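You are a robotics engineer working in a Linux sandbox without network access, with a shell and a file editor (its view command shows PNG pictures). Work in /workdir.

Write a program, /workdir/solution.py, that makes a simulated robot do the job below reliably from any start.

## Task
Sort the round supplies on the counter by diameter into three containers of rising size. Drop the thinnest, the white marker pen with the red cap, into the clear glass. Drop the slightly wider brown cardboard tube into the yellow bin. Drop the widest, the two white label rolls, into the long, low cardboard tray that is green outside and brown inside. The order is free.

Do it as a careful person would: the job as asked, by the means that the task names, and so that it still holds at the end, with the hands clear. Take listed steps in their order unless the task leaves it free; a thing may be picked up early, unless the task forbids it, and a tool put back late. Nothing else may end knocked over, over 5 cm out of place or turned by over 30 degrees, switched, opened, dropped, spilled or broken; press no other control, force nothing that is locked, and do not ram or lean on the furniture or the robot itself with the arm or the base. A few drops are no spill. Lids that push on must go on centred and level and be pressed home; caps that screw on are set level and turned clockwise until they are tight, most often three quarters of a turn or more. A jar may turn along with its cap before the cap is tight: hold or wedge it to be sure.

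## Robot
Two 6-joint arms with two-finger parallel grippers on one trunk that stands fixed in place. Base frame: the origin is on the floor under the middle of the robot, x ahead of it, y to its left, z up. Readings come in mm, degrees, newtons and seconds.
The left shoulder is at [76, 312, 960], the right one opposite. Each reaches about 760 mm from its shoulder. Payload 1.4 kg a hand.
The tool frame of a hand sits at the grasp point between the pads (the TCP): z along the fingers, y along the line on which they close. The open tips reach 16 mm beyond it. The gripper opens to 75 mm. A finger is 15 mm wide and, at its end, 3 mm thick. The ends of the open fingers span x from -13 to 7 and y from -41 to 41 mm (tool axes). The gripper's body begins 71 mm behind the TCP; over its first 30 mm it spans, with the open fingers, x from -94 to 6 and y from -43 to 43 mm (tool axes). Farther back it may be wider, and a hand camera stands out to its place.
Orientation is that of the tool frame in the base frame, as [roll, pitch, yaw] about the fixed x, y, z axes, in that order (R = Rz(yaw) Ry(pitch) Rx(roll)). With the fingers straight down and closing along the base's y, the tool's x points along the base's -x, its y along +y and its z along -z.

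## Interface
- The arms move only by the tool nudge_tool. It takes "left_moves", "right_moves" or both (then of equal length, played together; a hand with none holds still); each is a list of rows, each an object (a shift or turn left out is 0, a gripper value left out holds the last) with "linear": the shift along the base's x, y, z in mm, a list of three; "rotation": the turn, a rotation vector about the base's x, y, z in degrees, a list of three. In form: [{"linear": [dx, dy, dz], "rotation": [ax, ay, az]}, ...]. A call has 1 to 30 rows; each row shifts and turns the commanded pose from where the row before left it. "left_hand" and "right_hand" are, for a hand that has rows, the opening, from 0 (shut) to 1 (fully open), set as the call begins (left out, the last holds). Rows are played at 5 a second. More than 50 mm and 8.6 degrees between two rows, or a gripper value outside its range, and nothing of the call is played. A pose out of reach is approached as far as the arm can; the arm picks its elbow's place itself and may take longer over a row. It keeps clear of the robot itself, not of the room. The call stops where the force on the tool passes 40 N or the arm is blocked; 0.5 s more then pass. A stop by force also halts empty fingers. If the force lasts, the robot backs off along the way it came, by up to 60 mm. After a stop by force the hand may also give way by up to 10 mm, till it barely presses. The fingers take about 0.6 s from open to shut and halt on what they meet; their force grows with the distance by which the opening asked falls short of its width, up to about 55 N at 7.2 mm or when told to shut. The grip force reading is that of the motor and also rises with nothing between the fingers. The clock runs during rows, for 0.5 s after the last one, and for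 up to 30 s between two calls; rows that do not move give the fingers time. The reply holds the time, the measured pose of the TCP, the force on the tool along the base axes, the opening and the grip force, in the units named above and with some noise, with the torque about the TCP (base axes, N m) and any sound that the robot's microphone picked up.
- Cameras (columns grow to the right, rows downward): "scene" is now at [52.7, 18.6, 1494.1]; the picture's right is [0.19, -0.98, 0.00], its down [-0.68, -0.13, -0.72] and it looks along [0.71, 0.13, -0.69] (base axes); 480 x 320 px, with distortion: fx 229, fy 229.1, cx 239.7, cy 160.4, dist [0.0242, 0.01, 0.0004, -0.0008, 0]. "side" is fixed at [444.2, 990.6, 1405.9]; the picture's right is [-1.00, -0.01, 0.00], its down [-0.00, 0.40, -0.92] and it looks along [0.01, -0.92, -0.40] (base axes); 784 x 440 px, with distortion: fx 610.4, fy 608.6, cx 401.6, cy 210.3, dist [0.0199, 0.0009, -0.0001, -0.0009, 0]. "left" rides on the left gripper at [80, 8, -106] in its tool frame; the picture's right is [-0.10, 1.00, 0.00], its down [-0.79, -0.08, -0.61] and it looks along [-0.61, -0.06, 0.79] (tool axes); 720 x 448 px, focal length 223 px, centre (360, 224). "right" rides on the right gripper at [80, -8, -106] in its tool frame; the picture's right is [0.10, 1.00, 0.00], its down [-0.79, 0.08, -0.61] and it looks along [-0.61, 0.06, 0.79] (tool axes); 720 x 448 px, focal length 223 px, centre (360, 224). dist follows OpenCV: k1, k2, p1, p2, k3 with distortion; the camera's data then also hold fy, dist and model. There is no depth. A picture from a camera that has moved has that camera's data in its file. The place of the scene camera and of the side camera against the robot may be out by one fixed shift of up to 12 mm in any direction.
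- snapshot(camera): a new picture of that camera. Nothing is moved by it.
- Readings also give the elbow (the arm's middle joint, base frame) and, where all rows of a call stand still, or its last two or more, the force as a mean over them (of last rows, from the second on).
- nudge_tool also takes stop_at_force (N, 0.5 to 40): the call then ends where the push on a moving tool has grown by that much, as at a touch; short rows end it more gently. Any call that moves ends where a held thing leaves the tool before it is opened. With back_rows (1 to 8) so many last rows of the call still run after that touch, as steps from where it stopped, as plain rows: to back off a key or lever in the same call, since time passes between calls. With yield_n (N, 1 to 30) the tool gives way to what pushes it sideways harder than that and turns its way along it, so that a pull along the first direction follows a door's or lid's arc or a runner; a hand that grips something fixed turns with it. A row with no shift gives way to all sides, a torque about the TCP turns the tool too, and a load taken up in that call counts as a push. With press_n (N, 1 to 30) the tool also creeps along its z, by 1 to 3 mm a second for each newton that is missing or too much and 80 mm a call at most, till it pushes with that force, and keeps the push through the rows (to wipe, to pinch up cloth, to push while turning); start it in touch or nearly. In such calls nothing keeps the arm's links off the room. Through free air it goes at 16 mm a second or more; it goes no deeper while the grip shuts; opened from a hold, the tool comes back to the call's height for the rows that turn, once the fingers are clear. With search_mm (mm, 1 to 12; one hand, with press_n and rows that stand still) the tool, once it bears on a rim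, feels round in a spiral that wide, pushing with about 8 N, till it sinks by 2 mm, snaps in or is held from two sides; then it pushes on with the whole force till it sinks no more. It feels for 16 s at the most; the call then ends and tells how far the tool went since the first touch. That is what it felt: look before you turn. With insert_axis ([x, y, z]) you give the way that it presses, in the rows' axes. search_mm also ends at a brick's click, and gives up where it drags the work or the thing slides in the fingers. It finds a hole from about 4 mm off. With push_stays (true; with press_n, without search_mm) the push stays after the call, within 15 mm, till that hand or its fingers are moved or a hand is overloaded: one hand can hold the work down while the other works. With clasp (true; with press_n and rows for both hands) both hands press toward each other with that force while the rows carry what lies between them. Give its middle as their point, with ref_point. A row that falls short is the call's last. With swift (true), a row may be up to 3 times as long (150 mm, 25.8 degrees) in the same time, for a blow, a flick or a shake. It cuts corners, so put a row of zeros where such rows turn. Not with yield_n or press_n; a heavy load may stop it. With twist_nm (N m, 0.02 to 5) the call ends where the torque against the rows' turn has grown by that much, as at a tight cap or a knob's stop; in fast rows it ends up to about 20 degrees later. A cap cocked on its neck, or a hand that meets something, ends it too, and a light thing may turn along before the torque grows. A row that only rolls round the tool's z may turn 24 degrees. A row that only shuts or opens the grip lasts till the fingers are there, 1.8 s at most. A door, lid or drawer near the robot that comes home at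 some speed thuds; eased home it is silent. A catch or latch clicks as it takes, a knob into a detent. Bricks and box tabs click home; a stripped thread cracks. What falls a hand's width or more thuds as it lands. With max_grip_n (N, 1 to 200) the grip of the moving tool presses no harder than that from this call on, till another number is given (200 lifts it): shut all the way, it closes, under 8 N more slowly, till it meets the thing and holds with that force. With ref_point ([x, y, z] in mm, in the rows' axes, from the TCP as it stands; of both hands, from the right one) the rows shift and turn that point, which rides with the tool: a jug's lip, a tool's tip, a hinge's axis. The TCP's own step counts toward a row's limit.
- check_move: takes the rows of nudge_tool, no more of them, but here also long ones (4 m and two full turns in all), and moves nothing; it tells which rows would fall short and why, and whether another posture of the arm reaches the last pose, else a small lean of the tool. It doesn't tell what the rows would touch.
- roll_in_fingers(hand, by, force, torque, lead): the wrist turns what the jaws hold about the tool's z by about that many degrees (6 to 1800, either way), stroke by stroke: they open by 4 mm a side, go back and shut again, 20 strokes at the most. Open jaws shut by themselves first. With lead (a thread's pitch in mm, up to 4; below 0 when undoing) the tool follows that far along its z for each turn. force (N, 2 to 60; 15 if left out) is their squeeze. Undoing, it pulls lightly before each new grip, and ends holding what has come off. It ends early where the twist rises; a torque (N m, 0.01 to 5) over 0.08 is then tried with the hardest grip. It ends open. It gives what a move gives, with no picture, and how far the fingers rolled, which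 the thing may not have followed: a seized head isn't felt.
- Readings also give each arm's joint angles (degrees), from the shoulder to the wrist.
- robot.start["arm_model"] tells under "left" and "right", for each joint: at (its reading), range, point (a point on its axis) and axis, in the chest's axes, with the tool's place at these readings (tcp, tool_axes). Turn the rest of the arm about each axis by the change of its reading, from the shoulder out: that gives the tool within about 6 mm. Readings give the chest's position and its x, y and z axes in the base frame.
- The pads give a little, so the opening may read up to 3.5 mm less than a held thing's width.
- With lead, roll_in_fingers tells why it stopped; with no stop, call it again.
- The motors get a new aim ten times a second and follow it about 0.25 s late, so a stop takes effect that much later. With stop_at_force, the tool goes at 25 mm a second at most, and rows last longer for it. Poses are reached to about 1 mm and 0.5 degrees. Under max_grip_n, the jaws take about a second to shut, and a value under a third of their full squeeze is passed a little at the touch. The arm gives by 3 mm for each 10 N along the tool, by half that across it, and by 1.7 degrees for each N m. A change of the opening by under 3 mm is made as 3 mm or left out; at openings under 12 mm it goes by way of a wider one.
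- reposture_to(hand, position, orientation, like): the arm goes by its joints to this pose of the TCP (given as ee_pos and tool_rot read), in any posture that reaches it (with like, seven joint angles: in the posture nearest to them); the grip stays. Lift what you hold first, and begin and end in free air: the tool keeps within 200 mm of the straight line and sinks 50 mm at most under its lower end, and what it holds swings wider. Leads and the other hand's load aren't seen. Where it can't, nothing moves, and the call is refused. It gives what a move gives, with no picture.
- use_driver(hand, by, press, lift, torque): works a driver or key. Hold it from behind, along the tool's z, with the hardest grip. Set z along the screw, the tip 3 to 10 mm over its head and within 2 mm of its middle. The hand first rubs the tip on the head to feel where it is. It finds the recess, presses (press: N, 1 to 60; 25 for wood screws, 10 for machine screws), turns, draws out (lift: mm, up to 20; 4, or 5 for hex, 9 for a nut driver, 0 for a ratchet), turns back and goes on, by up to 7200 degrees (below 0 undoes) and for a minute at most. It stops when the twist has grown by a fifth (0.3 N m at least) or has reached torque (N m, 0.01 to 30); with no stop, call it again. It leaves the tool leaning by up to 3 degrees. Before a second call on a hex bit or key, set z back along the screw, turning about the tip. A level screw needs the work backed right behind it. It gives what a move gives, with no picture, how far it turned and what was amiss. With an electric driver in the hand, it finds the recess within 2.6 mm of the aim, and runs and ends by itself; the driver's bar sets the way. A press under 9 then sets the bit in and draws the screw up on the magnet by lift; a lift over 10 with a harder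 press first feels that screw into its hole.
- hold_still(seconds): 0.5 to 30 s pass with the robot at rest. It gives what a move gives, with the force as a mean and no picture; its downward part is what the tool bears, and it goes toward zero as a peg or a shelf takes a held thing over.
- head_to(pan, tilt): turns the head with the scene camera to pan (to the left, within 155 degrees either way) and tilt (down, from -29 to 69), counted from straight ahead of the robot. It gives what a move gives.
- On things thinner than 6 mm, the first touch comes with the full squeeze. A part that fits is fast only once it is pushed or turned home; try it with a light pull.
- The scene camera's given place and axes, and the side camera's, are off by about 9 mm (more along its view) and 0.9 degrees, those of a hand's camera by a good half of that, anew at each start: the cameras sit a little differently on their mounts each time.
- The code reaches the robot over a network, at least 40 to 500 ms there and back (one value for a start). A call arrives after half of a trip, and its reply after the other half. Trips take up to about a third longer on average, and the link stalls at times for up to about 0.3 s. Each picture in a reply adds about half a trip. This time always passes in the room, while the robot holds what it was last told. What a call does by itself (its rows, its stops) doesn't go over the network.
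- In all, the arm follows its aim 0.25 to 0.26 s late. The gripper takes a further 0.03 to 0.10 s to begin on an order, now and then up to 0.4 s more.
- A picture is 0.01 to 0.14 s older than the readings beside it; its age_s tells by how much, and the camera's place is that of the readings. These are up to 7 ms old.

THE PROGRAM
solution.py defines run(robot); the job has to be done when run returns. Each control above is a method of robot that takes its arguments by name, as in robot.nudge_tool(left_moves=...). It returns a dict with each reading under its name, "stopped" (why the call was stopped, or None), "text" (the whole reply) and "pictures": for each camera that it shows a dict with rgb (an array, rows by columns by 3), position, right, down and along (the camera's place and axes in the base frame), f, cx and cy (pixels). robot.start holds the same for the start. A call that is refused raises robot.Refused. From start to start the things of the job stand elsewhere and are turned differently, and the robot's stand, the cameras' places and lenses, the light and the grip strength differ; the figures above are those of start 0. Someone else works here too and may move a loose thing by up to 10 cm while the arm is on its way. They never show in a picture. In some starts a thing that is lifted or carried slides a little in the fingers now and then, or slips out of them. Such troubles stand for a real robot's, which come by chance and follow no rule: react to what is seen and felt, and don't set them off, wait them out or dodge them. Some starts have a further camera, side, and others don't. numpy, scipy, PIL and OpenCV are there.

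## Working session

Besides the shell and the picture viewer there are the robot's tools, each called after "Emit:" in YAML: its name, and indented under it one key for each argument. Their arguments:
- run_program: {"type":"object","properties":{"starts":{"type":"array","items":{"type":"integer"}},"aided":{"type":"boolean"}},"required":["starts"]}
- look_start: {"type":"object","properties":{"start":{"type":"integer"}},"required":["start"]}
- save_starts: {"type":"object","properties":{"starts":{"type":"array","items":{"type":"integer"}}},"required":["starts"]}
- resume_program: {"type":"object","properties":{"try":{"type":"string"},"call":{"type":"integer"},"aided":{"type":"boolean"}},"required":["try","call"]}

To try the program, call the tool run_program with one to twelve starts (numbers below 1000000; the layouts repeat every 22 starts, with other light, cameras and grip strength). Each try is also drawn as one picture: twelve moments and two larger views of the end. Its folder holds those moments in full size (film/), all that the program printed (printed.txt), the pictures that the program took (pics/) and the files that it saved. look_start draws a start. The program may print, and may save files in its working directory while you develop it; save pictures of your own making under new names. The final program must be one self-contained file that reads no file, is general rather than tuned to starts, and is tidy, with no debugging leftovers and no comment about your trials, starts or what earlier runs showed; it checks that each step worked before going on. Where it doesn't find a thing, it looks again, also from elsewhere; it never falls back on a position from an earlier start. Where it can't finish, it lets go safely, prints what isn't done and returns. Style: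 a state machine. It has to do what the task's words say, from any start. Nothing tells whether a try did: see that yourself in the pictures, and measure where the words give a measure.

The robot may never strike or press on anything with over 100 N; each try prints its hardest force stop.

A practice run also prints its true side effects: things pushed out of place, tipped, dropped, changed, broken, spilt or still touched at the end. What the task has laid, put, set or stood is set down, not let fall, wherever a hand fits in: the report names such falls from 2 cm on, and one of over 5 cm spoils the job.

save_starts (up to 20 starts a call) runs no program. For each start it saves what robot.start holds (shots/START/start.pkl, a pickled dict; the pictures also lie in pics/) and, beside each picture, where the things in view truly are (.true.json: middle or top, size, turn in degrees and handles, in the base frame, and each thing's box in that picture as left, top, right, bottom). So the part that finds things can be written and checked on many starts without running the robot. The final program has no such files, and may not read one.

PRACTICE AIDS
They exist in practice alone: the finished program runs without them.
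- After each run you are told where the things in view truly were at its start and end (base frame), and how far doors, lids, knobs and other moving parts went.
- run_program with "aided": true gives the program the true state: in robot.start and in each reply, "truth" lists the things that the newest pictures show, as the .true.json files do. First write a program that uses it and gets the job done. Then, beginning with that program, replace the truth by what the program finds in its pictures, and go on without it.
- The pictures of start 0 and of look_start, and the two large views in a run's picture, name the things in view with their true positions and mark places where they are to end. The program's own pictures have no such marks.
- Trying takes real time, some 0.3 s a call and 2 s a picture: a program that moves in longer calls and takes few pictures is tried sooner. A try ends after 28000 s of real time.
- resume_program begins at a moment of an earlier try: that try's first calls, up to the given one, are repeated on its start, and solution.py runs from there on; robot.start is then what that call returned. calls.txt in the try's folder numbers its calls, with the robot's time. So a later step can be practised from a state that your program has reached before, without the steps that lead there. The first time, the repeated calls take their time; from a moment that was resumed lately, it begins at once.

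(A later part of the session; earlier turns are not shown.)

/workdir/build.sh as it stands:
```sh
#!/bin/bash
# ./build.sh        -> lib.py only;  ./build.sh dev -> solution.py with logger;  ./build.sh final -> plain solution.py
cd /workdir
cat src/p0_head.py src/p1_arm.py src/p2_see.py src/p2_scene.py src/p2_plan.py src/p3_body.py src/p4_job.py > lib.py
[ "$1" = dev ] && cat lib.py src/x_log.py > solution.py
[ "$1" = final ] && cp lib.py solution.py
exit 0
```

```bash
cd /workdir && ./build.sh final && grep -n -i 'truth\|open(\|pickle\|debug\|trial\b\|start [0-9]' solution.py; python -c "import solution; print('ok')"; md5sum solution.py
```

```text
ok
fe073558840671c127429685e65bad43  solution.py
```

Emit:
run_program:
  starts: [44,45,46,48,49,50,51,52,53,54]

```text
start 44: the program ran to its end; ended at 231 s after 122 calls; force stops 0; side effects: none; picture: runs/018_start44/film.png
truly, at the start (base frame, mm): marker pen middle [548.0, 331.0, 869.0], turned 165.0 degrees; water glass middle [640.0, 154.0, 906.0], turned -169.0 degrees; spent label core middle [437.0, 35.0, 887.0], turned 108.0 degrees; returns bin middle [640.0, -10.0, 902.0], turned -90.0 degrees; label roll middle [453.0, -154.0, 887.0], turned 60.0 degrees; lip balm tray top [605.0, -286.0, 862.0], turned -89.0 degrees; label roll middle [453.0, -44.0, 887.0], turned -15.0 degrees; lip balm tray middle [605.0, -286.0, 890.0], turned -89.0 degrees; cash box key middle [722.0, -480.0, 946.0], turned to 0.0 degrees (shut 0.0, open 90.0); top supply chest drawer middle [744.0, -370.0, 744.0], slid to 0.0 (shut 0.0, open 615.0); stock card middle [820.0, -280.0, 860.0], turned -90.0 degrees; mint lip balm middle [750.0, 655.0, 877.0], turned -85.0 degrees; lemon swirl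 lid middle [750.0, 540.0, 883.0], turned -90.0 degrees; lemon lip balm tester middle [750.0, 540.0, 866.0], turned -90.0 degrees; cash box middle [790.0, -480.0, 897.0], turned -90.0 degrees; cash box lid middle [787.0, -480.0, 950.0], turned to -0.0 degrees (shut 0.0, open 105.0)
truly, at the end (base frame, mm): marker pen middle [662.0, 156.0, 938.0], turned -172.0 degrees; water glass middle [640.0, 154.0, 906.0], turned -169.0 degrees; spent label core middle [616.0, -10.0, 890.0], turned 129.0 degrees; returns bin middle [640.0, -10.0, 902.0], turned -90.0 degrees; label roll middle [603.0, -219.0, 890.0], turned 41.0 degrees; lip balm tray top [605.0, -286.0, 862.0], turned -89.0 degrees; label roll middle [610.0, -357.0, 890.0], turned -47.0 degrees; lip balm tray middle [605.0, -286.0, 890.0], turned -89.0 degrees; cash box key middle [722.0, -480.0, 946.0], turned to 0.0 degrees (shut 0.0, open 90.0); price checker switch middle [706.0, 338.0, 899.0], turned to 12.0 degrees (shut -12.0, open 12.0); void key middle [706.0, 260.0, 898.0], slid to -0.0 (shut 0.0, open 3.0); mint swirl lid middle [750.0, 465.0, 883.0], turned -90.0 degrees; mint lip balm tester middle [750.0, 465.0, 866.0], turned -90.0 degrees; lemon swirl lid middle [750.0, 540.0, 883.0], turned -90.0 degrees; cash box lid middle [787.0, -480.0, 950.0], turned to -0.0 degrees (shut 0.0, open 105.0); clear key middle [706.0, 200.0, 898.0], slid to -0.0 (shut 0.0, open 3.0)
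truly, parts that move: cash box key turns from 0 (shut) to 90 (open) degrees: 0 at the start, 0 to 0 on the way, 0 at the end; top supply chest drawer slides from 0 (shut) to 615 (open) mm: 0 at the start, 0 to 0 on the way, 0 at the end; cash box lid turns from 0 (shut) to 105 (open) degrees: -0 at the start, -0 to -0 on the way, -0 at the end; price checker switch turns from -12 (shut) to 12 (open) degrees: 12 at the start, 12 to 12 on the way, 12 at the end; clear key slides from 0 (shut) to 3 (open) mm: -0 at the start, -0 to -0 on the way, -0 at the end; void key slides from 0 (shut) to 3 (open) mm: -0 at the start, -0 to -0 on the way, -0 at the end; print key slides from 0 (shut) to 3 (open) mm: -0 at the start, -0 to -0 on the way, -0 at the end; right counter cupboard door turns from 0 (shut) to 108 (open) degrees: 0 at the start, 0 to 0 on the way, 0 at the end
Done: all supplies are in their containers.

start 45: the program ran to its end; ended at 252 s after 134 calls; force stops 0; side effects: none; picture: runs/018_start45/film.png
truly, at the start (base frame, mm): marker pen middle [507.0, 261.0, 869.0], turned 88.0 degrees; water glass middle [652.0, 257.0, 906.0], turned 25.0 degrees; spent label core middle [491.0, 99.0, 887.0], turned 132.0 degrees; returns bin middle [690.0, -10.0, 902.0], turned -90.0 degrees; label roll middle [527.0, -257.0, 887.0], turned -22.0 degrees; lip balm tray top [660.0, -280.0, 862.0], turned -90.0 degrees; label roll middle [508.0, -86.0, 887.0], turned -54.0 degrees; lip balm tray middle [660.0, -280.0, 890.0], turned -90.0 degrees; cash box key middle [772.0, -480.0, 946.0], turned to 0.0 degrees (shut 0.0, open 90.0); top supply chest drawer middle [794.0, -370.0, 744.0], slid to 0.0 (shut 0.0, open 615.0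)
truly, at the end (base frame, mm): marker pen middle [652.0, 253.0, 940.0], turned 98.0 degrees; water glass middle [652.0, 257.0, 906.0], turned 25.0 degrees; spent label core middle [668.0, -33.0, 890.0], turned 85.0 degrees; returns bin middle [690.0, -10.0, 902.0], turned -90.0 degrees; label roll middle [663.0, -213.0, 890.0], turned -26.0 degrees; lip balm tray top [660.0, -280.0, 862.0], turned -90.0 degrees; label roll middle [666.0, -352.0, 890.0], turned -79.0 degrees; lip balm tray middle [660.0, -280.0, 890.0], turned -90.0 degrees; cash box key middle [772.0, -480.0, 946.0], turned to 0.0 degrees (shut 0.0, open 90.0); price checker switch middle [756.0, 338.0, 899.0], turned to 12.0 degrees (shut -12.0, open 12.0)
truly, parts that move: cash box key turns from 0 (shut) to 90 (open) degrees: 0 at the start, 0 to 0 on the way, 0 at the end; top supply chest drawer slides from 0 (shut) to 615 (open) mm: 0 at the start, 0 to 0 on the way, 0 at the end; clear key slides from 0 (shut) to 3 (open) mm: -0 at the start, -0 to -0 on the way, -0 at the end; void key slides from 0 (shut) to 3 (open) mm: -0 at the start, -0 to -0 on the way, -0 at the end; price checker switch turns from -12 (shut) to 12 (open) degrees: 12 at the start, 12 to 12 on the way, 12 at the end; print key slides from 0 (shut) to 3 (open) mm: -0 at the start, -0 to -0 on the way, -0 at the end; right counter cupboard door turns from 0 (shut) to 108 (open) degrees: 0 at the start, 0 to 0 on the way, 0 at the end; label printer lid turns from 0 (shut) to 110 (open) degrees: -0 at the start, -0 to -0 on the way, -0 at the end
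Done: all supplies are in their containers.

start 46: the program ran to its end; ended at 238 s after 119 calls; force stops 0; side effects: none; picture: runs/018_start46/film.png
truly, at the start (base frame, mm): marker pen middle [499.0, 400.0, 869.0], turned 165.0 degrees; water glass middle [538.0, 292.0, 906.0], turned -127.0 degrees; spent label core middle [385.0, 153.0, 887.0], turned -154.0 degrees; returns bin middle [590.0, 40.0, 902.0], turned -90.0 degrees; label roll middle [431.0, -102.0, 887.0], turned 81.0 degrees; lip balm tray top [560.0, -230.0, 862.0], turned -90.0 degrees; label roll middle [426.0, 7.0, 887.0], turned -168.0 degrees; lip balm tray middle [560.0, -230.0, 890.0], turned -90.0 degrees; cash box key middle [672.0, -430.0, 946.0], turned to 0.0 degrees (shut 0.0, open 90.0); top supply chest drawer middle [694.0, -320.0, 744.0], slid to 0.0 (shut 0.0, open 615.0); cash box middle [740.0, -430.0, 897.0], turned -90.0 degrees; cash box lid middle [737.0, -430.0, 950.0], turned to -0.0 degrees (shut 0.0, open 105.0); stock card middle [770.0, -230.0, 860.0], turned -90.0 degrees; second supply chest drawer middle [694.0, -320.0, 608.0], slid to 0.0 (shut 0.0, open 615.0); lemon swirl lid middle [700.0, 590.0, 883.0], turned -90.0 degrees; mint lip balm middle [700.0, 705.0, 877.0], turned -85.0 degrees
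truly, at the end (base frame, mm): marker pen middle [543.0, 304.0, 931.0], turned -129.0 degrees; water glass middle [538.0, 292.0, 906.0], turned -127.0 degrees; spent label core middle [565.0, 36.0, 890.0], turned -138.0 degrees; returns bin middle [590.0, 40.0, 902.0], turned -90.0 degrees; label roll middle [567.0, -297.0, 890.0], turned 61.0 degrees; lip balm tray top [560.0, -230.0, 862.0], turned -90.0 degrees; label roll middle [562.0, -161.0, 890.0], turned 159.0 degrees; cash box key middle [672.0, -430.0, 946.0], turned to 0.0 degrees (shut 0.0, open 90.0); price checker switch middle [656.0, 388.0, 899.0], turned to 12.0 degrees (shut -12.0, open 12.0); lip balm tray middle [560.0, -230.0, 890.0], turned -90.0 degrees; void key middle [656.0, 310.0, 898.0], slid to -0.0 (shut 0.0, open 3.0); clear key middle [656.0, 250.0, 898.0], slid to -0.0 (shut 0.0, open 3.0); cash box lid middle [737.0, -430.0, 950.0], turned to -0.0 degrees (shut 0.0, open 105.0); mint swirl lid middle [700.0, 515.0, 883.0], turned -90.0 degrees; mint lip balm tester middle [700.0, 515.0, 866.0], turned -90.0 degrees; lemon swirl lid middle [700.0, 590.0, 883.0], turned -90.0 degrees
truly, parts that move: cash box key turns from 0 (shut) to 90 (open) degrees: 0 at the start, 0 to 0 on the way, 0 at the end; top supply chest drawer slides from 0 (shut) to 615 (open) mm: 0 at the start, 0 to 0 on the way, 0 at the end; cash box lid turns from 0 (shut) to 105 (open) degrees: -0 at the start, -0 to -0 on the way, -0 at the end; second supply chest drawer slides from 0 (shut) to 615 (open) mm: 0 at the start, 0 to 0 on the way, 0 at the end; price checker switch turns from -12 (shut) to 12 (open) degrees: 12 at the start, 12 to 12 on the way, 12 at the end; clear key slides from 0 (shut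) to 3 (open) mm: -0 at the start, -0 to -0 on the way, -0 at the end; void key slides from 0 (shut) to 3 (open) mm: -0 at the start, -0 to -0 on the way, -0 at the end; print key slides from 0 (shut) to 3 (open) mm: -0 at the start, -0 to -0 on the way, -0 at the end
Done: all supplies are in their containers.

start 48: the program ran to its end; ended at 217 s after 120 calls; force stops 0; side effects: none; picture: runs/018_start48/film.png
truly, at the start (base frame, mm): marker pen middle [588.0, 249.0, 869.0], turned 172.0 degrees; water glass middle [630.0, 146.0, 906.0], turned 163.0 degrees; spent label core middle [466.0, 98.0, 887.0], turned 35.0 degrees; returns bin middle [640.0, -10.0, 902.0], turned -90.0 degrees; label roll middle [460.0, -205.0, 887.0], turned -48.0 degrees; lip balm tray top [610.0, -280.0, 862.0], turned -90.0 degrees; label roll middle [490.0, -48.0, 887.0], turned 11.0 degrees; lip balm tray middle [610.0, -280.0, 890.0], turned -90.0 degrees; price checker switch middle [706.0, 338.0, 899.0], turned to 12.0 degrees (shut -12.0, open 12.0); void key middle [706.0, 260.0, 898.0], slid to -0.0 (shut 0.0, open 3.0); clear key middle [706.0, 200.0, 898.0], slid to -0.0 (shut 0.0, open 3.0); cash box key middle [722.0, -480.0, 946.0], turned to 0.0 degrees (shut 0.0, open 90.0); top supply chest drawer middle [744.0, -370.0, 744.0], slid to 0.0 (shut 0.0, open 615.0); mint swirl lid middle [750.0, 465.0, 883.0], turned -90.0 degrees; left counter cupboard door middle [479.0, 349.0, 491.0], turned to 0.0 degrees (shut 0.0, open 108.0); stock card middle [820.0, -280.0, 860.0], turned -90.0 degrees
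truly, at the end (base frame, mm): marker pen middle [611.0, 160.0, 938.0], turned 157.0 degrees; water glass middle [630.0, 146.0, 906.0], turned 163.0 degrees; spent label core middle [618.0, -15.0, 890.0], turned 47.0 degrees; returns bin middle [640.0, -10.0, 902.0], turned -90.0 degrees; label roll middle [616.0, -347.0, 890.0], turned -59.0 degrees; lip balm tray top [610.0, -280.0, 862.0], turned -90.0 degrees; label roll middle [604.0, -215.0, 890.0], turned -8.0 degrees; lip balm tray middle [610.0, -280.0, 890.0], turned -90.0 degrees; cash box key middle [722.0, -480.0, 946.0], turned to 0.0 degrees (shut 0.0, open 90.0); price checker switch middle [706.0, 338.0, 899.0], turned to 12.0 degrees (shut -12.0, open 12.0); void key middle [706.0, 260.0, 898.0], slid to -0.0 (shut 0.0, open 3.0); mint swirl lid middle [750.0, 465.0, 883.0], turned -90.0 degrees; mint lip balm tester middle [750.0, 465.0, 866.0], turned -90.0 degrees; cash box lid middle [787.0, -480.0, 950.0], turned to -0.0 degrees (shut 0.0, open 105.0); lemon swirl lid middle [750.0, 540.0, 883.0], turned -90.0 degrees; clear key middle [706.0, 200.0, 898.0], slid to -0.0 (shut 0.0, open 3.0)
truly, parts that move: price checker switch turns from -12 (shut) to 12 (open) degrees: 12 at the start, 12 to 12 on the way, 12 at the end; void key slides from 0 (shut) to 3 (open) mm: -0 at the start, -0 to -0 on the way, -0 at the end; clear key slides from 0 (shut) to 3 (open) mm: -0 at the start, -0 to -0 on the way, -0 at the end; cash box key turns from 0 (shut) to 90 (open) degrees: 0 at the start, 0 to 0 on the way, 0 at the end; top supply chest drawer slides from 0 (shut) to 615 (open) mm: 0 at the start, 0 to 0 on the way, 0 at the end; left counter cupboard door turns from 0 (shut) to 108 (open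) degrees: 0 at the start, 0 to 0 on the way, 0 at the end; cash box lid turns from 0 (shut) to 105 (open) degrees: -0 at the start, -0 to -0 on the way, -0 at the end; print key slides from 0 (shut) to 3 (open) mm: -0 at the start, -0 to -0 on the way, -0 at the end
Done: all supplies are in their containers.

start 49: the program ran to its end; ended at 219 s after 116 calls; force stops 0; side effects: none; picture: runs/018_start49/film.png
truly, at the start (base frame, mm): marker pen middle [510.0, 356.0, 869.0], turned -126.0 degrees; water glass middle [548.0, 224.0, 906.0], turned 175.0 degrees; spent label core middle [433.0, 19.0, 887.0], turned 168.0 degrees; returns bin middle [590.0, 40.0, 902.0], turned -90.0 degrees; label roll middle [409.0, -212.0, 887.0], turned -102.0 degrees; lip balm tray top [560.0, -230.0, 862.0], turned -90.0 degrees; label roll middle [416.0, -85.0, 887.0], turned 168.0 degrees; lip balm tray middle [560.0, -230.0, 890.0], turned -90.0 degrees; cash box key middle [672.0, -430.0, 946.0], turned to 0.0 degrees (shut 0.0, open 90.0); top supply chest drawer middle [694.0, -320.0, 744.0], slid to 0.0 (shut 0.0, open 615.0); price checker switch middle [656.0, 388.0, 899.0], turned to 12.0 degrees (shut -12.0, open 12.0); cash box middle [740.0, -430.0, 897.0], turned -90.0 degrees; cash box lid middle [737.0, -430.0, 950.0], turned to -0.0 degrees (shut 0.0, open 105.0); mint swirl lid middle [700.0, 515.0, 883.0], turned -90.0 degrees; lemon swirl lid middle [700.0, 590.0, 883.0], turned -90.0 degrees; stock card middle [770.0, -230.0, 860.0], turned -90.0 degrees
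truly, at the end (base frame, mm): marker pen middle [560.0, 240.0, 936.0], turned -139.0 degrees; water glass middle [548.0, 224.0, 906.0], turned 175.0 degrees; spent label core middle [569.0, 39.0, 890.0], turned -168.0 degrees; returns bin middle [590.0, 40.0, 902.0], turned -90.0 degrees; label roll middle [561.0, -159.0, 890.0], turned -108.0 degrees; lip balm tray top [560.0, -230.0, 862.0], turned -90.0 degrees; label roll middle [563.0, -298.0, 890.0], turned 146.0 degrees; cash box key middle [672.0, -430.0, 946.0], turned to 0.0 degrees (shut 0.0, open 90.0); lip balm tray middle [560.0, -230.0, 890.0], turned -90.0 degrees; price checker switch middle [656.0, 388.0, 899.0], turned to 12.0 degrees (shut -12.0, open 12.0); void key middle [656.0, 310.0, 898.0], slid to -0.0 (shut 0.0, open 3.0); clear key middle [656.0, 250.0, 898.0], slid to -0.0 (shut 0.0, open 3.0); cash box lid middle [737.0, -430.0, 950.0], turned to -0.0 degrees (shut 0.0, open 105.0); mint swirl lid middle [700.0, 515.0, 883.0], turned -90.0 degrees; mint lip balm tester middle [700.0, 515.0, 866.0], turned -90.0 degrees; cash box middle [740.0, -430.0, 897.0], turned -90.0 degrees
truly, parts that move: cash box key turns from 0 (shut) to 90 (open) degrees: 0 at the start, 0 to 0 on the way, 0 at the end; top supply chest drawer slides from 0 (shut) to 615 (open) mm: 0 at the start, 0 to 0 on the way, 0 at the end; price checker switch turns from -12 (shut) to 12 (open) degrees: 12 at the start, 12 to 12 on the way, 12 at the end; cash box lid turns from 0 (shut) to 105 (open) degrees: -0 at the start, -0 to -0 on the way, -0 at the end; clear key slides from 0 (shut) to 3 (open) mm: -0 at the start, -0 to -0 on the way, -0 at the end; void key slides from 0 (shut) to 3 (open) mm: -0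 at the start, -0 to -0 on the way, -0 at the end; print key slides from 0 (shut) to 3 (open) mm: -0 at the start, -0 to -0 on the way, -0 at the end; label printer lid turns from 0 (shut) to 110 (open) degrees: -0 at the start, -0 to -0 on the way, -0 at the end
Done: all supplies are in their containers.

start 50: the program ran to its end; ended at 224 s after 118 calls; force stops 0; side effects: none; picture: runs/018_start50/film.png
truly, at the start (base frame, mm): marker pen middle [474.0, 215.0, 869.0], turned -68.0 degrees; water glass middle [580.0, 205.0, 906.0], turned -175.0 degrees; spent label core middle [499.0, -15.0, 887.0], turned -94.0 degrees; returns bin middle [619.0, -1.0, 902.0], turned 177.0 degrees; label roll middle [445.0, -245.0, 887.0], turned 84.0 degrees; lip balm tray top [610.0, -280.0, 862.0], turned -90.0 degrees; label roll middle [461.0, -115.0, 887.0], turned 43.0 degrees; price checker switch middle [706.0, 338.0, 899.0], turned to 12.0 degrees (shut -12.0, open 12.0); void key middle [706.0, 260.0, 898.0], slid to -0.0 (shut 0.0, open 3.0); lip balm tray middle [610.0, -280.0, 890.0], turned -90.0 degrees; clear key middle [706.0, 200.0, 898.0], slid to -0.0 (shut 0.0, open 3.0); mint swirl lid middle [750.0, 465.0, 883.0], turned -90.0 degrees; mint lip balm tester middle [750.0, 465.0, 866.0], turned -90.0 degrees; left counter cupboard door middle [479.0, 349.0, 491.0], turned to 0.0 degrees (shut 0.0, open 108.0); lemon swirl lid middle [750.0, 540.0, 883.0], turned -90.0 degrees; lemon lip balm tester middle [750.0, 540.0, 866.0], turned -90.0 degrees
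truly, at the end (base frame, mm): marker pen middle [575.0, 208.0, 940.0], turned -54.0 degrees; water glass middle [580.0, 205.0, 906.0], turned -175.0 degrees; spent label core middle [619.0, -2.0, 890.0], turned -103.0 degrees; returns bin middle [619.0, -1.0, 902.0], turned 177.0 degrees; label roll middle [614.0, -211.0, 890.0], turned 75.0 degrees; lip balm tray top [610.0, -280.0, 862.0], turned -90.0 degrees; label roll middle [610.0, -348.0, 890.0], turned 21.0 degrees; lip balm tray middle [610.0, -280.0, 890.0], turned -90.0 degrees; cash box key middle [722.0, -480.0, 946.0], turned to 0.0 degrees (shut 0.0, open 90.0); price checker switch middle [706.0, 338.0, 899.0], turned to 12.0 degrees (shut -12.0, open 12.0); void key middle [706.0, 260.0, 898.0], slid to -0.0 (shut 0.0, open 3.0); mint swirl lid middle [750.0, 465.0, 883.0], turned -90.0 degrees; mint lip balm tester middle [750.0, 465.0, 866.0], turned -90.0 degrees; cash box lid middle [787.0, -480.0, 950.0], turned to -0.0 degrees (shut 0.0, open 105.0); lemon swirl lid middle [750.0, 540.0, 883.0], turned -90.0 degrees; clear key middle [706.0, 200.0, 898.0], slid to -0.0 (shut 0.0, open 3.0)
truly, parts that move: price checker switch turns from -12 (shut) to 12 (open) degrees: 12 at the start, 12 to 12 on the way, 12 at the end; void key slides from 0 (shut) to 3 (open) mm: -0 at the start, -0 to -0 on the way, -0 at the end; clear key slides from 0 (shut) to 3 (open) mm: -0 at the start, -0 to -0 on the way, -0 at the end; left counter cupboard door turns from 0 (shut) to 108 (open) degrees: 0 at the start, 0 to 0 on the way, 0 at the end; cash box key turns from 0 (shut) to 90 (open) degrees: 0 at the start, 0 to 0 on the way, 0 at the end; print key slides from 0 (shut) to 3 (open) mm: -0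 at the start, -0 to -0 on the way, -0 at the end; cash box lid turns from 0 (shut) to 105 (open) degrees: -0 at the start, -0 to -0 on the way, -0 at the end; label printer lid turns from 0 (shut) to 110 (open) degrees: -0 at the start, -0 to -0 on the way, -0 at the end
Done: all supplies are in their containers.

start 51: the program ran to its end; ended at 264 s after 130 calls; force stops 0; side effects: none; picture: runs/018_start51/film.png
truly, at the start (base frame, mm): marker pen middle [405.0, 196.0, 869.0], turned 129.0 degrees; water glass middle [592.0, 205.0, 906.0], turned -172.0 degrees; spent label core middle [491.0, 105.0, 887.0], turned 147.0 degrees; returns bin middle [590.0, -60.0, 902.0], turned -90.0 degrees; label roll middle [418.0, -257.0, 887.0], turned -107.0 degrees; lip balm tray top [560.0, -330.0, 862.0], turned -90.0 degrees; label roll middle [420.0, -73.0, 887.0], turned 114.0 degrees; lip balm tray middle [560.0, -330.0, 890.0], turned -90.0 degrees; price checker switch middle [656.0, 288.0, 899.0], turned to 12.0 degrees (shut -12.0, open 12.0); void key middle [656.0, 210.0, 898.0], slid to -0.0 (shut 0.0, open 3.0); clear key middle [656.0, 150.0, 898.0], slid to -0.0 (shut 0.0, open 3.0); mint swirl lid middle [700.0, 415.0, 883.0], turned -90.0 degrees; mint lip balm tester middle [700.0, 415.0, 866.0], turned -90.0 degrees; lemon swirl lid middle [700.0, 490.0, 883.0], turned -90.0 degrees; lemon lip balm tester middle [700.0, 490.0, 866.0], turned -90.0 degrees; left counter cupboard door middle [429.0, 299.0, 491.0], turned to 0.0 degrees (shut 0.0, open 108.0)
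truly, at the end (base frame, mm): marker pen middle [591.0, 206.0, 940.0], turned 27.0 degrees; water glass middle [592.0, 205.0, 906.0], turned -172.0 degrees; spent label core middle [573.0, -58.0, 890.0], turned 152.0 degrees; returns bin middle [592.0, -59.0, 902.0], turned -90.0 degrees; label roll middle [564.0, -260.0, 890.0], turned -118.0 degrees; lip balm tray top [560.0, -330.0, 862.0], turned -90.0 degrees; label roll middle [567.0, -399.0, 890.0], turned 77.0 degrees; lip balm tray middle [560.0, -330.0, 890.0], turned -90.0 degrees; cash box key middle [672.0, -530.0, 946.0], turned to 0.0 degrees (shut 0.0, open 90.0); price checker switch middle [656.0, 288.0, 899.0], turned to 12.0 degrees (shut -12.0, open 12.0); mint swirl lid middle [700.0, 415.0, 883.0], turned -90.0 degrees; lemon swirl lid middle [700.0, 490.0, 883.0], turned -90.0 degrees; mint lip balm tester middle [700.0, 415.0, 866.0], turned -90.0 degrees; lemon lip balm tester middle [700.0, 490.0, 866.0], turned -90.0 degrees; void key middle [656.0, 210.0, 898.0], slid to -0.0 (shut 0.0, open 3.0); cash box lid middle [737.0, -530.0, 950.0], turned to -0.0 degrees (shut 0.0, open 105.0)
truly, parts that move: price checker switch turns from -12 (shut) to 12 (open) degrees: 12 at the start, 12 to 12 on the way, 12 at the end; void key slides from 0 (shut) to 3 (open) mm: -0 at the start, -0 to -0 on the way, -0 at the end; clear key slides from 0 (shut) to 3 (open) mm: -0 at the start, -0 to -0 on the way, -0 at the end; left counter cupboard door turns from 0 (shut) to 108 (open) degrees: 0 at the start, 0 to 0 on the way, 0 at the end; cash box key turns from 0 (shut) to 90 (open) degrees: 0 at the start, 0 to 0 on the way, 0 at the end; print key slides from 0 (shut) to 3 (open) mm: -0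 at the start, -0 to -0 on the way, -0 at the end; label printer lid turns from 0 (shut) to 110 (open) degrees: -0 at the start, -0 to -0 on the way, -0 at the end; top supply chest drawer slides from 0 (shut) to 615 (open) mm: 0 at the start, 0 to 0 on the way, 0 at the end
Done: all supplies are in their containers.

start 52: the program ran to its end; ended at 239 s after 128 calls; force stops 0; side effects: none; picture: runs/018_start52/film.png
truly, at the start (base frame, mm): marker pen middle [467.0, 289.0, 869.0], turned -116.0 degrees; water glass middle [629.0, 99.0, 906.0], turned -76.0 degrees; spent label core middle [484.0, 15.0, 887.0], turned 154.0 degrees; returns bin middle [640.0, -60.0, 902.0], turned -90.0 degrees; label roll middle [470.0, -296.0, 887.0], turned -146.0 degrees; lip balm tray top [610.0, -330.0, 862.0], turned -90.0 degrees; label roll middle [454.0, -57.0, 887.0], turned 3.0 degrees; lip balm tray middle [610.0, -330.0, 890.0], turned -90.0 degrees; mint lip balm middle [750.0, 605.0, 877.0], turned -85.0 degrees; top supply chest drawer middle [744.0, -420.0, 744.0], slid to 0.0 (shut 0.0, open 615.0); lemon swirl lid middle [750.0, 490.0, 883.0], turned -90.0 degrees; cash box key middle [722.0, -530.0, 946.0], turned to 0.0 degrees (shut 0.0, open 90.0); mint swirl lid middle [750.0, 415.0, 883.0], turned -90.0 degrees; price checker switch middle [706.0, 288.0, 899.0], turned to 12.0 degrees (shut -12.0, open 12.0); stock card middle [820.0, -330.0, 860.0], turned -90.0 degrees; lemon lip balm middle [755.0, 720.0, 877.0], turned -102.0 degrees
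truly, at the end (base frame, mm): marker pen middle [610.0, 90.0, 936.0], turned -156.0 degrees; water glass middle [629.0, 99.0, 906.0], turned -76.0 degrees; spent label core middle [621.0, -59.0, 890.0], turned 132.0 degrees; returns bin middle [640.0, -60.0, 902.0], turned -90.0 degrees; label roll middle [614.0, -398.0, 890.0], turned -149.0 degrees; lip balm tray top [610.0, -330.0, 862.0], turned -90.0 degrees; label roll middle [614.0, -260.0, 890.0], turned -30.0 degrees; lip balm tray middle [610.0, -330.0, 890.0], turned -90.0 degrees; cash box key middle [722.0, -530.0, 946.0], turned to 0.0 degrees (shut 0.0, open 90.0); price checker switch middle [706.0, 288.0, 899.0], turned to 12.0 degrees (shut -12.0, open 12.0); mint swirl lid middle [750.0, 415.0, 883.0], turned -90.0 degrees; lemon swirl lid middle [750.0, 490.0, 883.0], turned -90.0 degrees; lemon lip balm tester middle [750.0, 490.0, 866.0], turned -90.0 degrees; void key middle [706.0, 210.0, 898.0], slid to -0.0 (shut 0.0, open 3.0)
truly, parts that move: top supply chest drawer slides from 0 (shut) to 615 (open) mm: 0 at the start, 0 to 0 on the way, 0 at the end; cash box key turns from 0 (shut) to 90 (open) degrees: 0 at the start, 0 to 0 on the way, 0 at the end; price checker switch turns from -12 (shut) to 12 (open) degrees: 12 at the start, 12 to 12 on the way, 12 at the end; void key slides from 0 (shut) to 3 (open) mm: -0 at the start, -0 to -0 on the way, -0 at the end; clear key slides from 0 (shut) to 3 (open) mm: -0 at the start, -0 to -0 on the way, -0 at the end; print key slides from 0 (shut) to 3 (open) mm: -0 at the start, -0 to -0 on the way, -0 at the end; label printer lid turns from 0 (shut) to 110 (open) degrees: -0 at the start, -0 to -0 on the way, -0 at the end; right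 counter cupboard door turns from 0 (shut) to 108 (open) degrees: 0 at the start, 0 to 0 on the way, 0 at the end
Done: all supplies are in their containers.

start 53: the program ran to its end; ended at 222 s after 120 calls; force stops 0; side effects: none; picture: runs/018_start53/film.png
truly, at the start (base frame, mm): marker pen middle [523.0, 358.0, 869.0], turned -119.0 degrees; water glass middle [571.0, 187.0, 906.0], turned -172.0 degrees; spent label core middle [496.0, 116.0, 887.0], turned 150.0 degrees; returns bin middle [640.0, -10.0, 902.0], turned -90.0 degrees; label roll middle [455.0, -194.0, 887.0], turned 159.0 degrees; lip balm tray top [604.0, -316.0, 862.0], turned 93.0 degrees; label roll middle [464.0, -32.0, 887.0], turned -130.0 degrees; lip balm tray middle [604.0, -316.0, 890.0], turned 93.0 degrees; cash box key middle [722.0, -480.0, 946.0], turned to 0.0 degrees (shut 0.0, open 90.0); top supply chest drawer middle [744.0, -370.0, 744.0], slid to 0.0 (shut 0.0, open 615.0); stock card middle [820.0, -280.0, 860.0], turned -90.0 degrees; mint lip balm middle [750.0, 655.0, 877.0], turned -85.0 degrees; lemon swirl lid middle [750.0, 540.0, 883.0], turned -90.0 degrees; price checker switch middle [706.0, 338.0, 899.0], turned to 12.0 degrees (shut -12.0, open 12.0); mint swirl lid middle [750.0, 465.0, 883.0], turned -90.0 degrees; mint lip balm tester middle [750.0, 465.0, 866.0], turned -90.0 degrees
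truly, at the end (base frame, mm): marker pen middle [567.0, 191.0, 940.0], turned -24.0 degrees; water glass middle [571.0, 187.0, 906.0], turned -172.0 degrees; spent label core middle [616.0, -18.0, 890.0], turned 150.0 degrees; returns bin middle [640.0, -10.0, 902.0], turned -90.0 degrees; label roll middle [613.0, -389.0, 890.0], turned 142.0 degrees; lip balm tray top [604.0, -316.0, 862.0], turned 93.0 degrees; label roll middle [599.0, -248.0, 890.0], turned -166.0 degrees; lip balm tray middle [604.0, -316.0, 890.0], turned 93.0 degrees; cash box key middle [722.0, -480.0, 946.0], turned to 0.0 degrees (shut 0.0, open 90.0); price checker switch middle [706.0, 338.0, 899.0], turned to 12.0 degrees (shut -12.0, open 12.0); void key middle [706.0, 260.0, 898.0], slid to -0.0 (shut 0.0, open 3.0); mint swirl lid middle [750.0, 465.0, 883.0], turned -90.0 degrees; mint lip balm tester middle [750.0, 465.0, 866.0], turned -90.0 degrees; cash box lid middle [787.0, -480.0, 950.0], turned to -0.0 degrees (shut 0.0, open 105.0); lemon swirl lid middle [750.0, 540.0, 883.0], turned -90.0 degrees; clear key middle [706.0, 200.0, 898.0], slid to -0.0 (shut 0.0, open 3.0)
truly, parts that move: cash box key turns from 0 (shut) to 90 (open) degrees: 0 at the start, 0 to 0 on the way, 0 at the end; top supply chest drawer slides from 0 (shut) to 615 (open) mm: 0 at the start, 0 to 0 on the way, 0 at the end; price checker switch turns from -12 (shut) to 12 (open) degrees: 12 at the start, 12 to 12 on the way, 12 at the end; cash box lid turns from 0 (shut) to 105 (open) degrees: -0 at the start, -0 to -0 on the way, -0 at the end; clear key slides from 0 (shut) to 3 (open) mm: -0 at the start, -0 to -0 on the way, -0 at the end; void key slides from 0 (shut) to 3 (open) mm: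 -0 at the start, -0 to -0 on the way, -0 at the end; print key slides from 0 (shut) to 3 (open) mm: -0 at the start, -0 to -0 on the way, -0 at the end; label printer lid turns from 0 (shut) to 110 (open) degrees: -0 at the start, -0 to -0 on the way, -0 at the end
Done: all supplies are in their containers.

start 54: the program ran to its end; ended at 208 s after 114 calls; force stops 0; side effects: none; picture: runs/018_start54/film.png
truly, at the start (base frame, mm): marker pen middle [547.0, 300.0, 869.0], turned 9.0 degrees; water glass middle [540.0, 184.0, 906.0], turned -36.0 degrees; spent label core middle [472.0, 61.0, 887.0], turned -117.0 degrees; returns bin middle [646.0, 2.0, 902.0], turned -1.0 degrees; label roll middle [454.0, -333.0, 887.0], turned -60.0 degrees; lip balm tray top [610.0, -280.0, 862.0], turned -90.0 degrees; label roll middle [456.0, -178.0, 887.0], turned -149.0 degrees; lip balm tray middle [610.0, -280.0, 890.0], turned -90.0 degrees; price checker switch middle [706.0, 338.0, 899.0], turned to 12.0 degrees (shut -12.0, open 12.0); lemon swirl lid middle [750.0, 540.0, 883.0], turned -90.0 degrees; mint swirl lid middle [750.0, 465.0, 883.0], turned -90.0 degrees; mint lip balm middle [750.0, 655.0, 877.0], turned -85.0 degrees; void key middle [706.0, 260.0, 898.0], slid to -0.0 (shut 0.0, open 3.0); left counter cupboard door middle [479.0, 349.0, 491.0], turned to 0.0 degrees (shut 0.0, open 108.0)
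truly, at the end (base frame, mm): marker pen middle [553.0, 171.0, 937.0], turned -40.0 degrees; water glass middle [540.0, 184.0, 906.0], turned -36.0 degrees; spent label core middle [630.0, 26.0, 890.0], turned -100.0 degrees; returns bin middle [646.0, 2.0, 902.0], turned -2.0 degrees; label roll middle [605.0, -213.0, 890.0], turned -54.0 degrees; lip balm tray top [610.0, -280.0, 862.0], turned -90.0 degrees; label roll middle [604.0, -357.0, 890.0], turned -166.0 degrees; lip balm tray middle [610.0, -280.0, 890.0], turned -90.0 degrees; cash box key middle [722.0, -480.0, 946.0], turned to 0.0 degrees (shut 0.0, open 90.0); price checker switch middle [706.0, 338.0, 899.0], turned to 12.0 degrees (shut -12.0, open 12.0); void key middle [706.0, 260.0, 898.0], slid to -0.0 (shut 0.0, open 3.0); mint swirl lid middle [750.0, 465.0, 883.0], turned -90.0 degrees; mint lip balm tester middle [750.0, 465.0, 866.0], turned -90.0 degrees; cash box lid middle [787.0, -480.0, 950.0], turned to -0.0 degrees (shut 0.0, open 105.0); lemon swirl lid middle [750.0, 540.0, 883.0], turned -90.0 degrees; clear key middle [706.0, 200.0, 898.0], slid to -0.0 (shut 0.0, open 3.0)
truly, parts that move: price checker switch turns from -12 (shut) to 12 (open) degrees: 12 at the start, 12 to 12 on the way, 12 at the end; void key slides from 0 (shut) to 3 (open) mm: -0 at the start, -0 to -0 on the way, -0 at the end; left counter cupboard door turns from 0 (shut) to 108 (open) degrees: 0 at the start, 0 to 0 on the way, 0 at the end; clear key slides from 0 (shut) to 3 (open) mm: -0 at the start, -0 to -0 on the way, -0 at the end; cash box key turns from 0 (shut) to 90 (open) degrees: 0 at the start, 0 to 0 on the way, 0 at the end; print key slides from 0 (shut) to 3 (open) mm: -0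 at the start, -0 to -0 on the way, -0 at the end; cash box lid turns from 0 (shut) to 105 (open) degrees: -0 at the start, -0 to -0 on the way, -0 at the end; label printer lid turns from 0 (shut) to 110 (open) degrees: -0 at the start, -0 to -0 on the way, -0 at the end
Done: all supplies are in their containers.
```

```bash
cd /workdir && ls runs/018_start44 runs/018_start44/film | head -40; ls runs/018_start44/pics | tail -6; cat > ends.py <<'E'
import sys,glob
from PIL import Image,ImageDraw
runs=sorted(glob.glob('runs/'+sys.argv[1]+'_*'))
W,H=480,300; cols=3
M=Image.new('RGB',(W*cols,H*((len(runs)+cols-1)//cols)))
for i,r in enumerate(runs):
    f=sorted(glob.glob(r+'/pics/*_left.png'))[-1]
    im=Image.open(f).convert('RGB').rotate(180).resize((W,H),Image.LANCZOS)
    ImageDraw.Draw(im).text((4,4),r[5:],fill=(255,0,255))
    M.paste(im,(W*(i%cols),H*(i//cols)))
M.save('ends_%s.png'%sys.argv[1])
E
python ends.py 018
```

```text
runs/018_start44:
calls.txt
film
film.png
pics
printed.txt
solution.py

runs/018_start44/film:
00_0s.png
01_22s.png
02_36s.png
03_53s.png
04_70s.png
05_90s.png
06_102s.png
07_122s.png
08_146s.png
09_175s.png
10_197s.png
11_231s.png
147_right.json
147_right.png
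149_left.json
149_left.png
150_right.json
150_right.png
```

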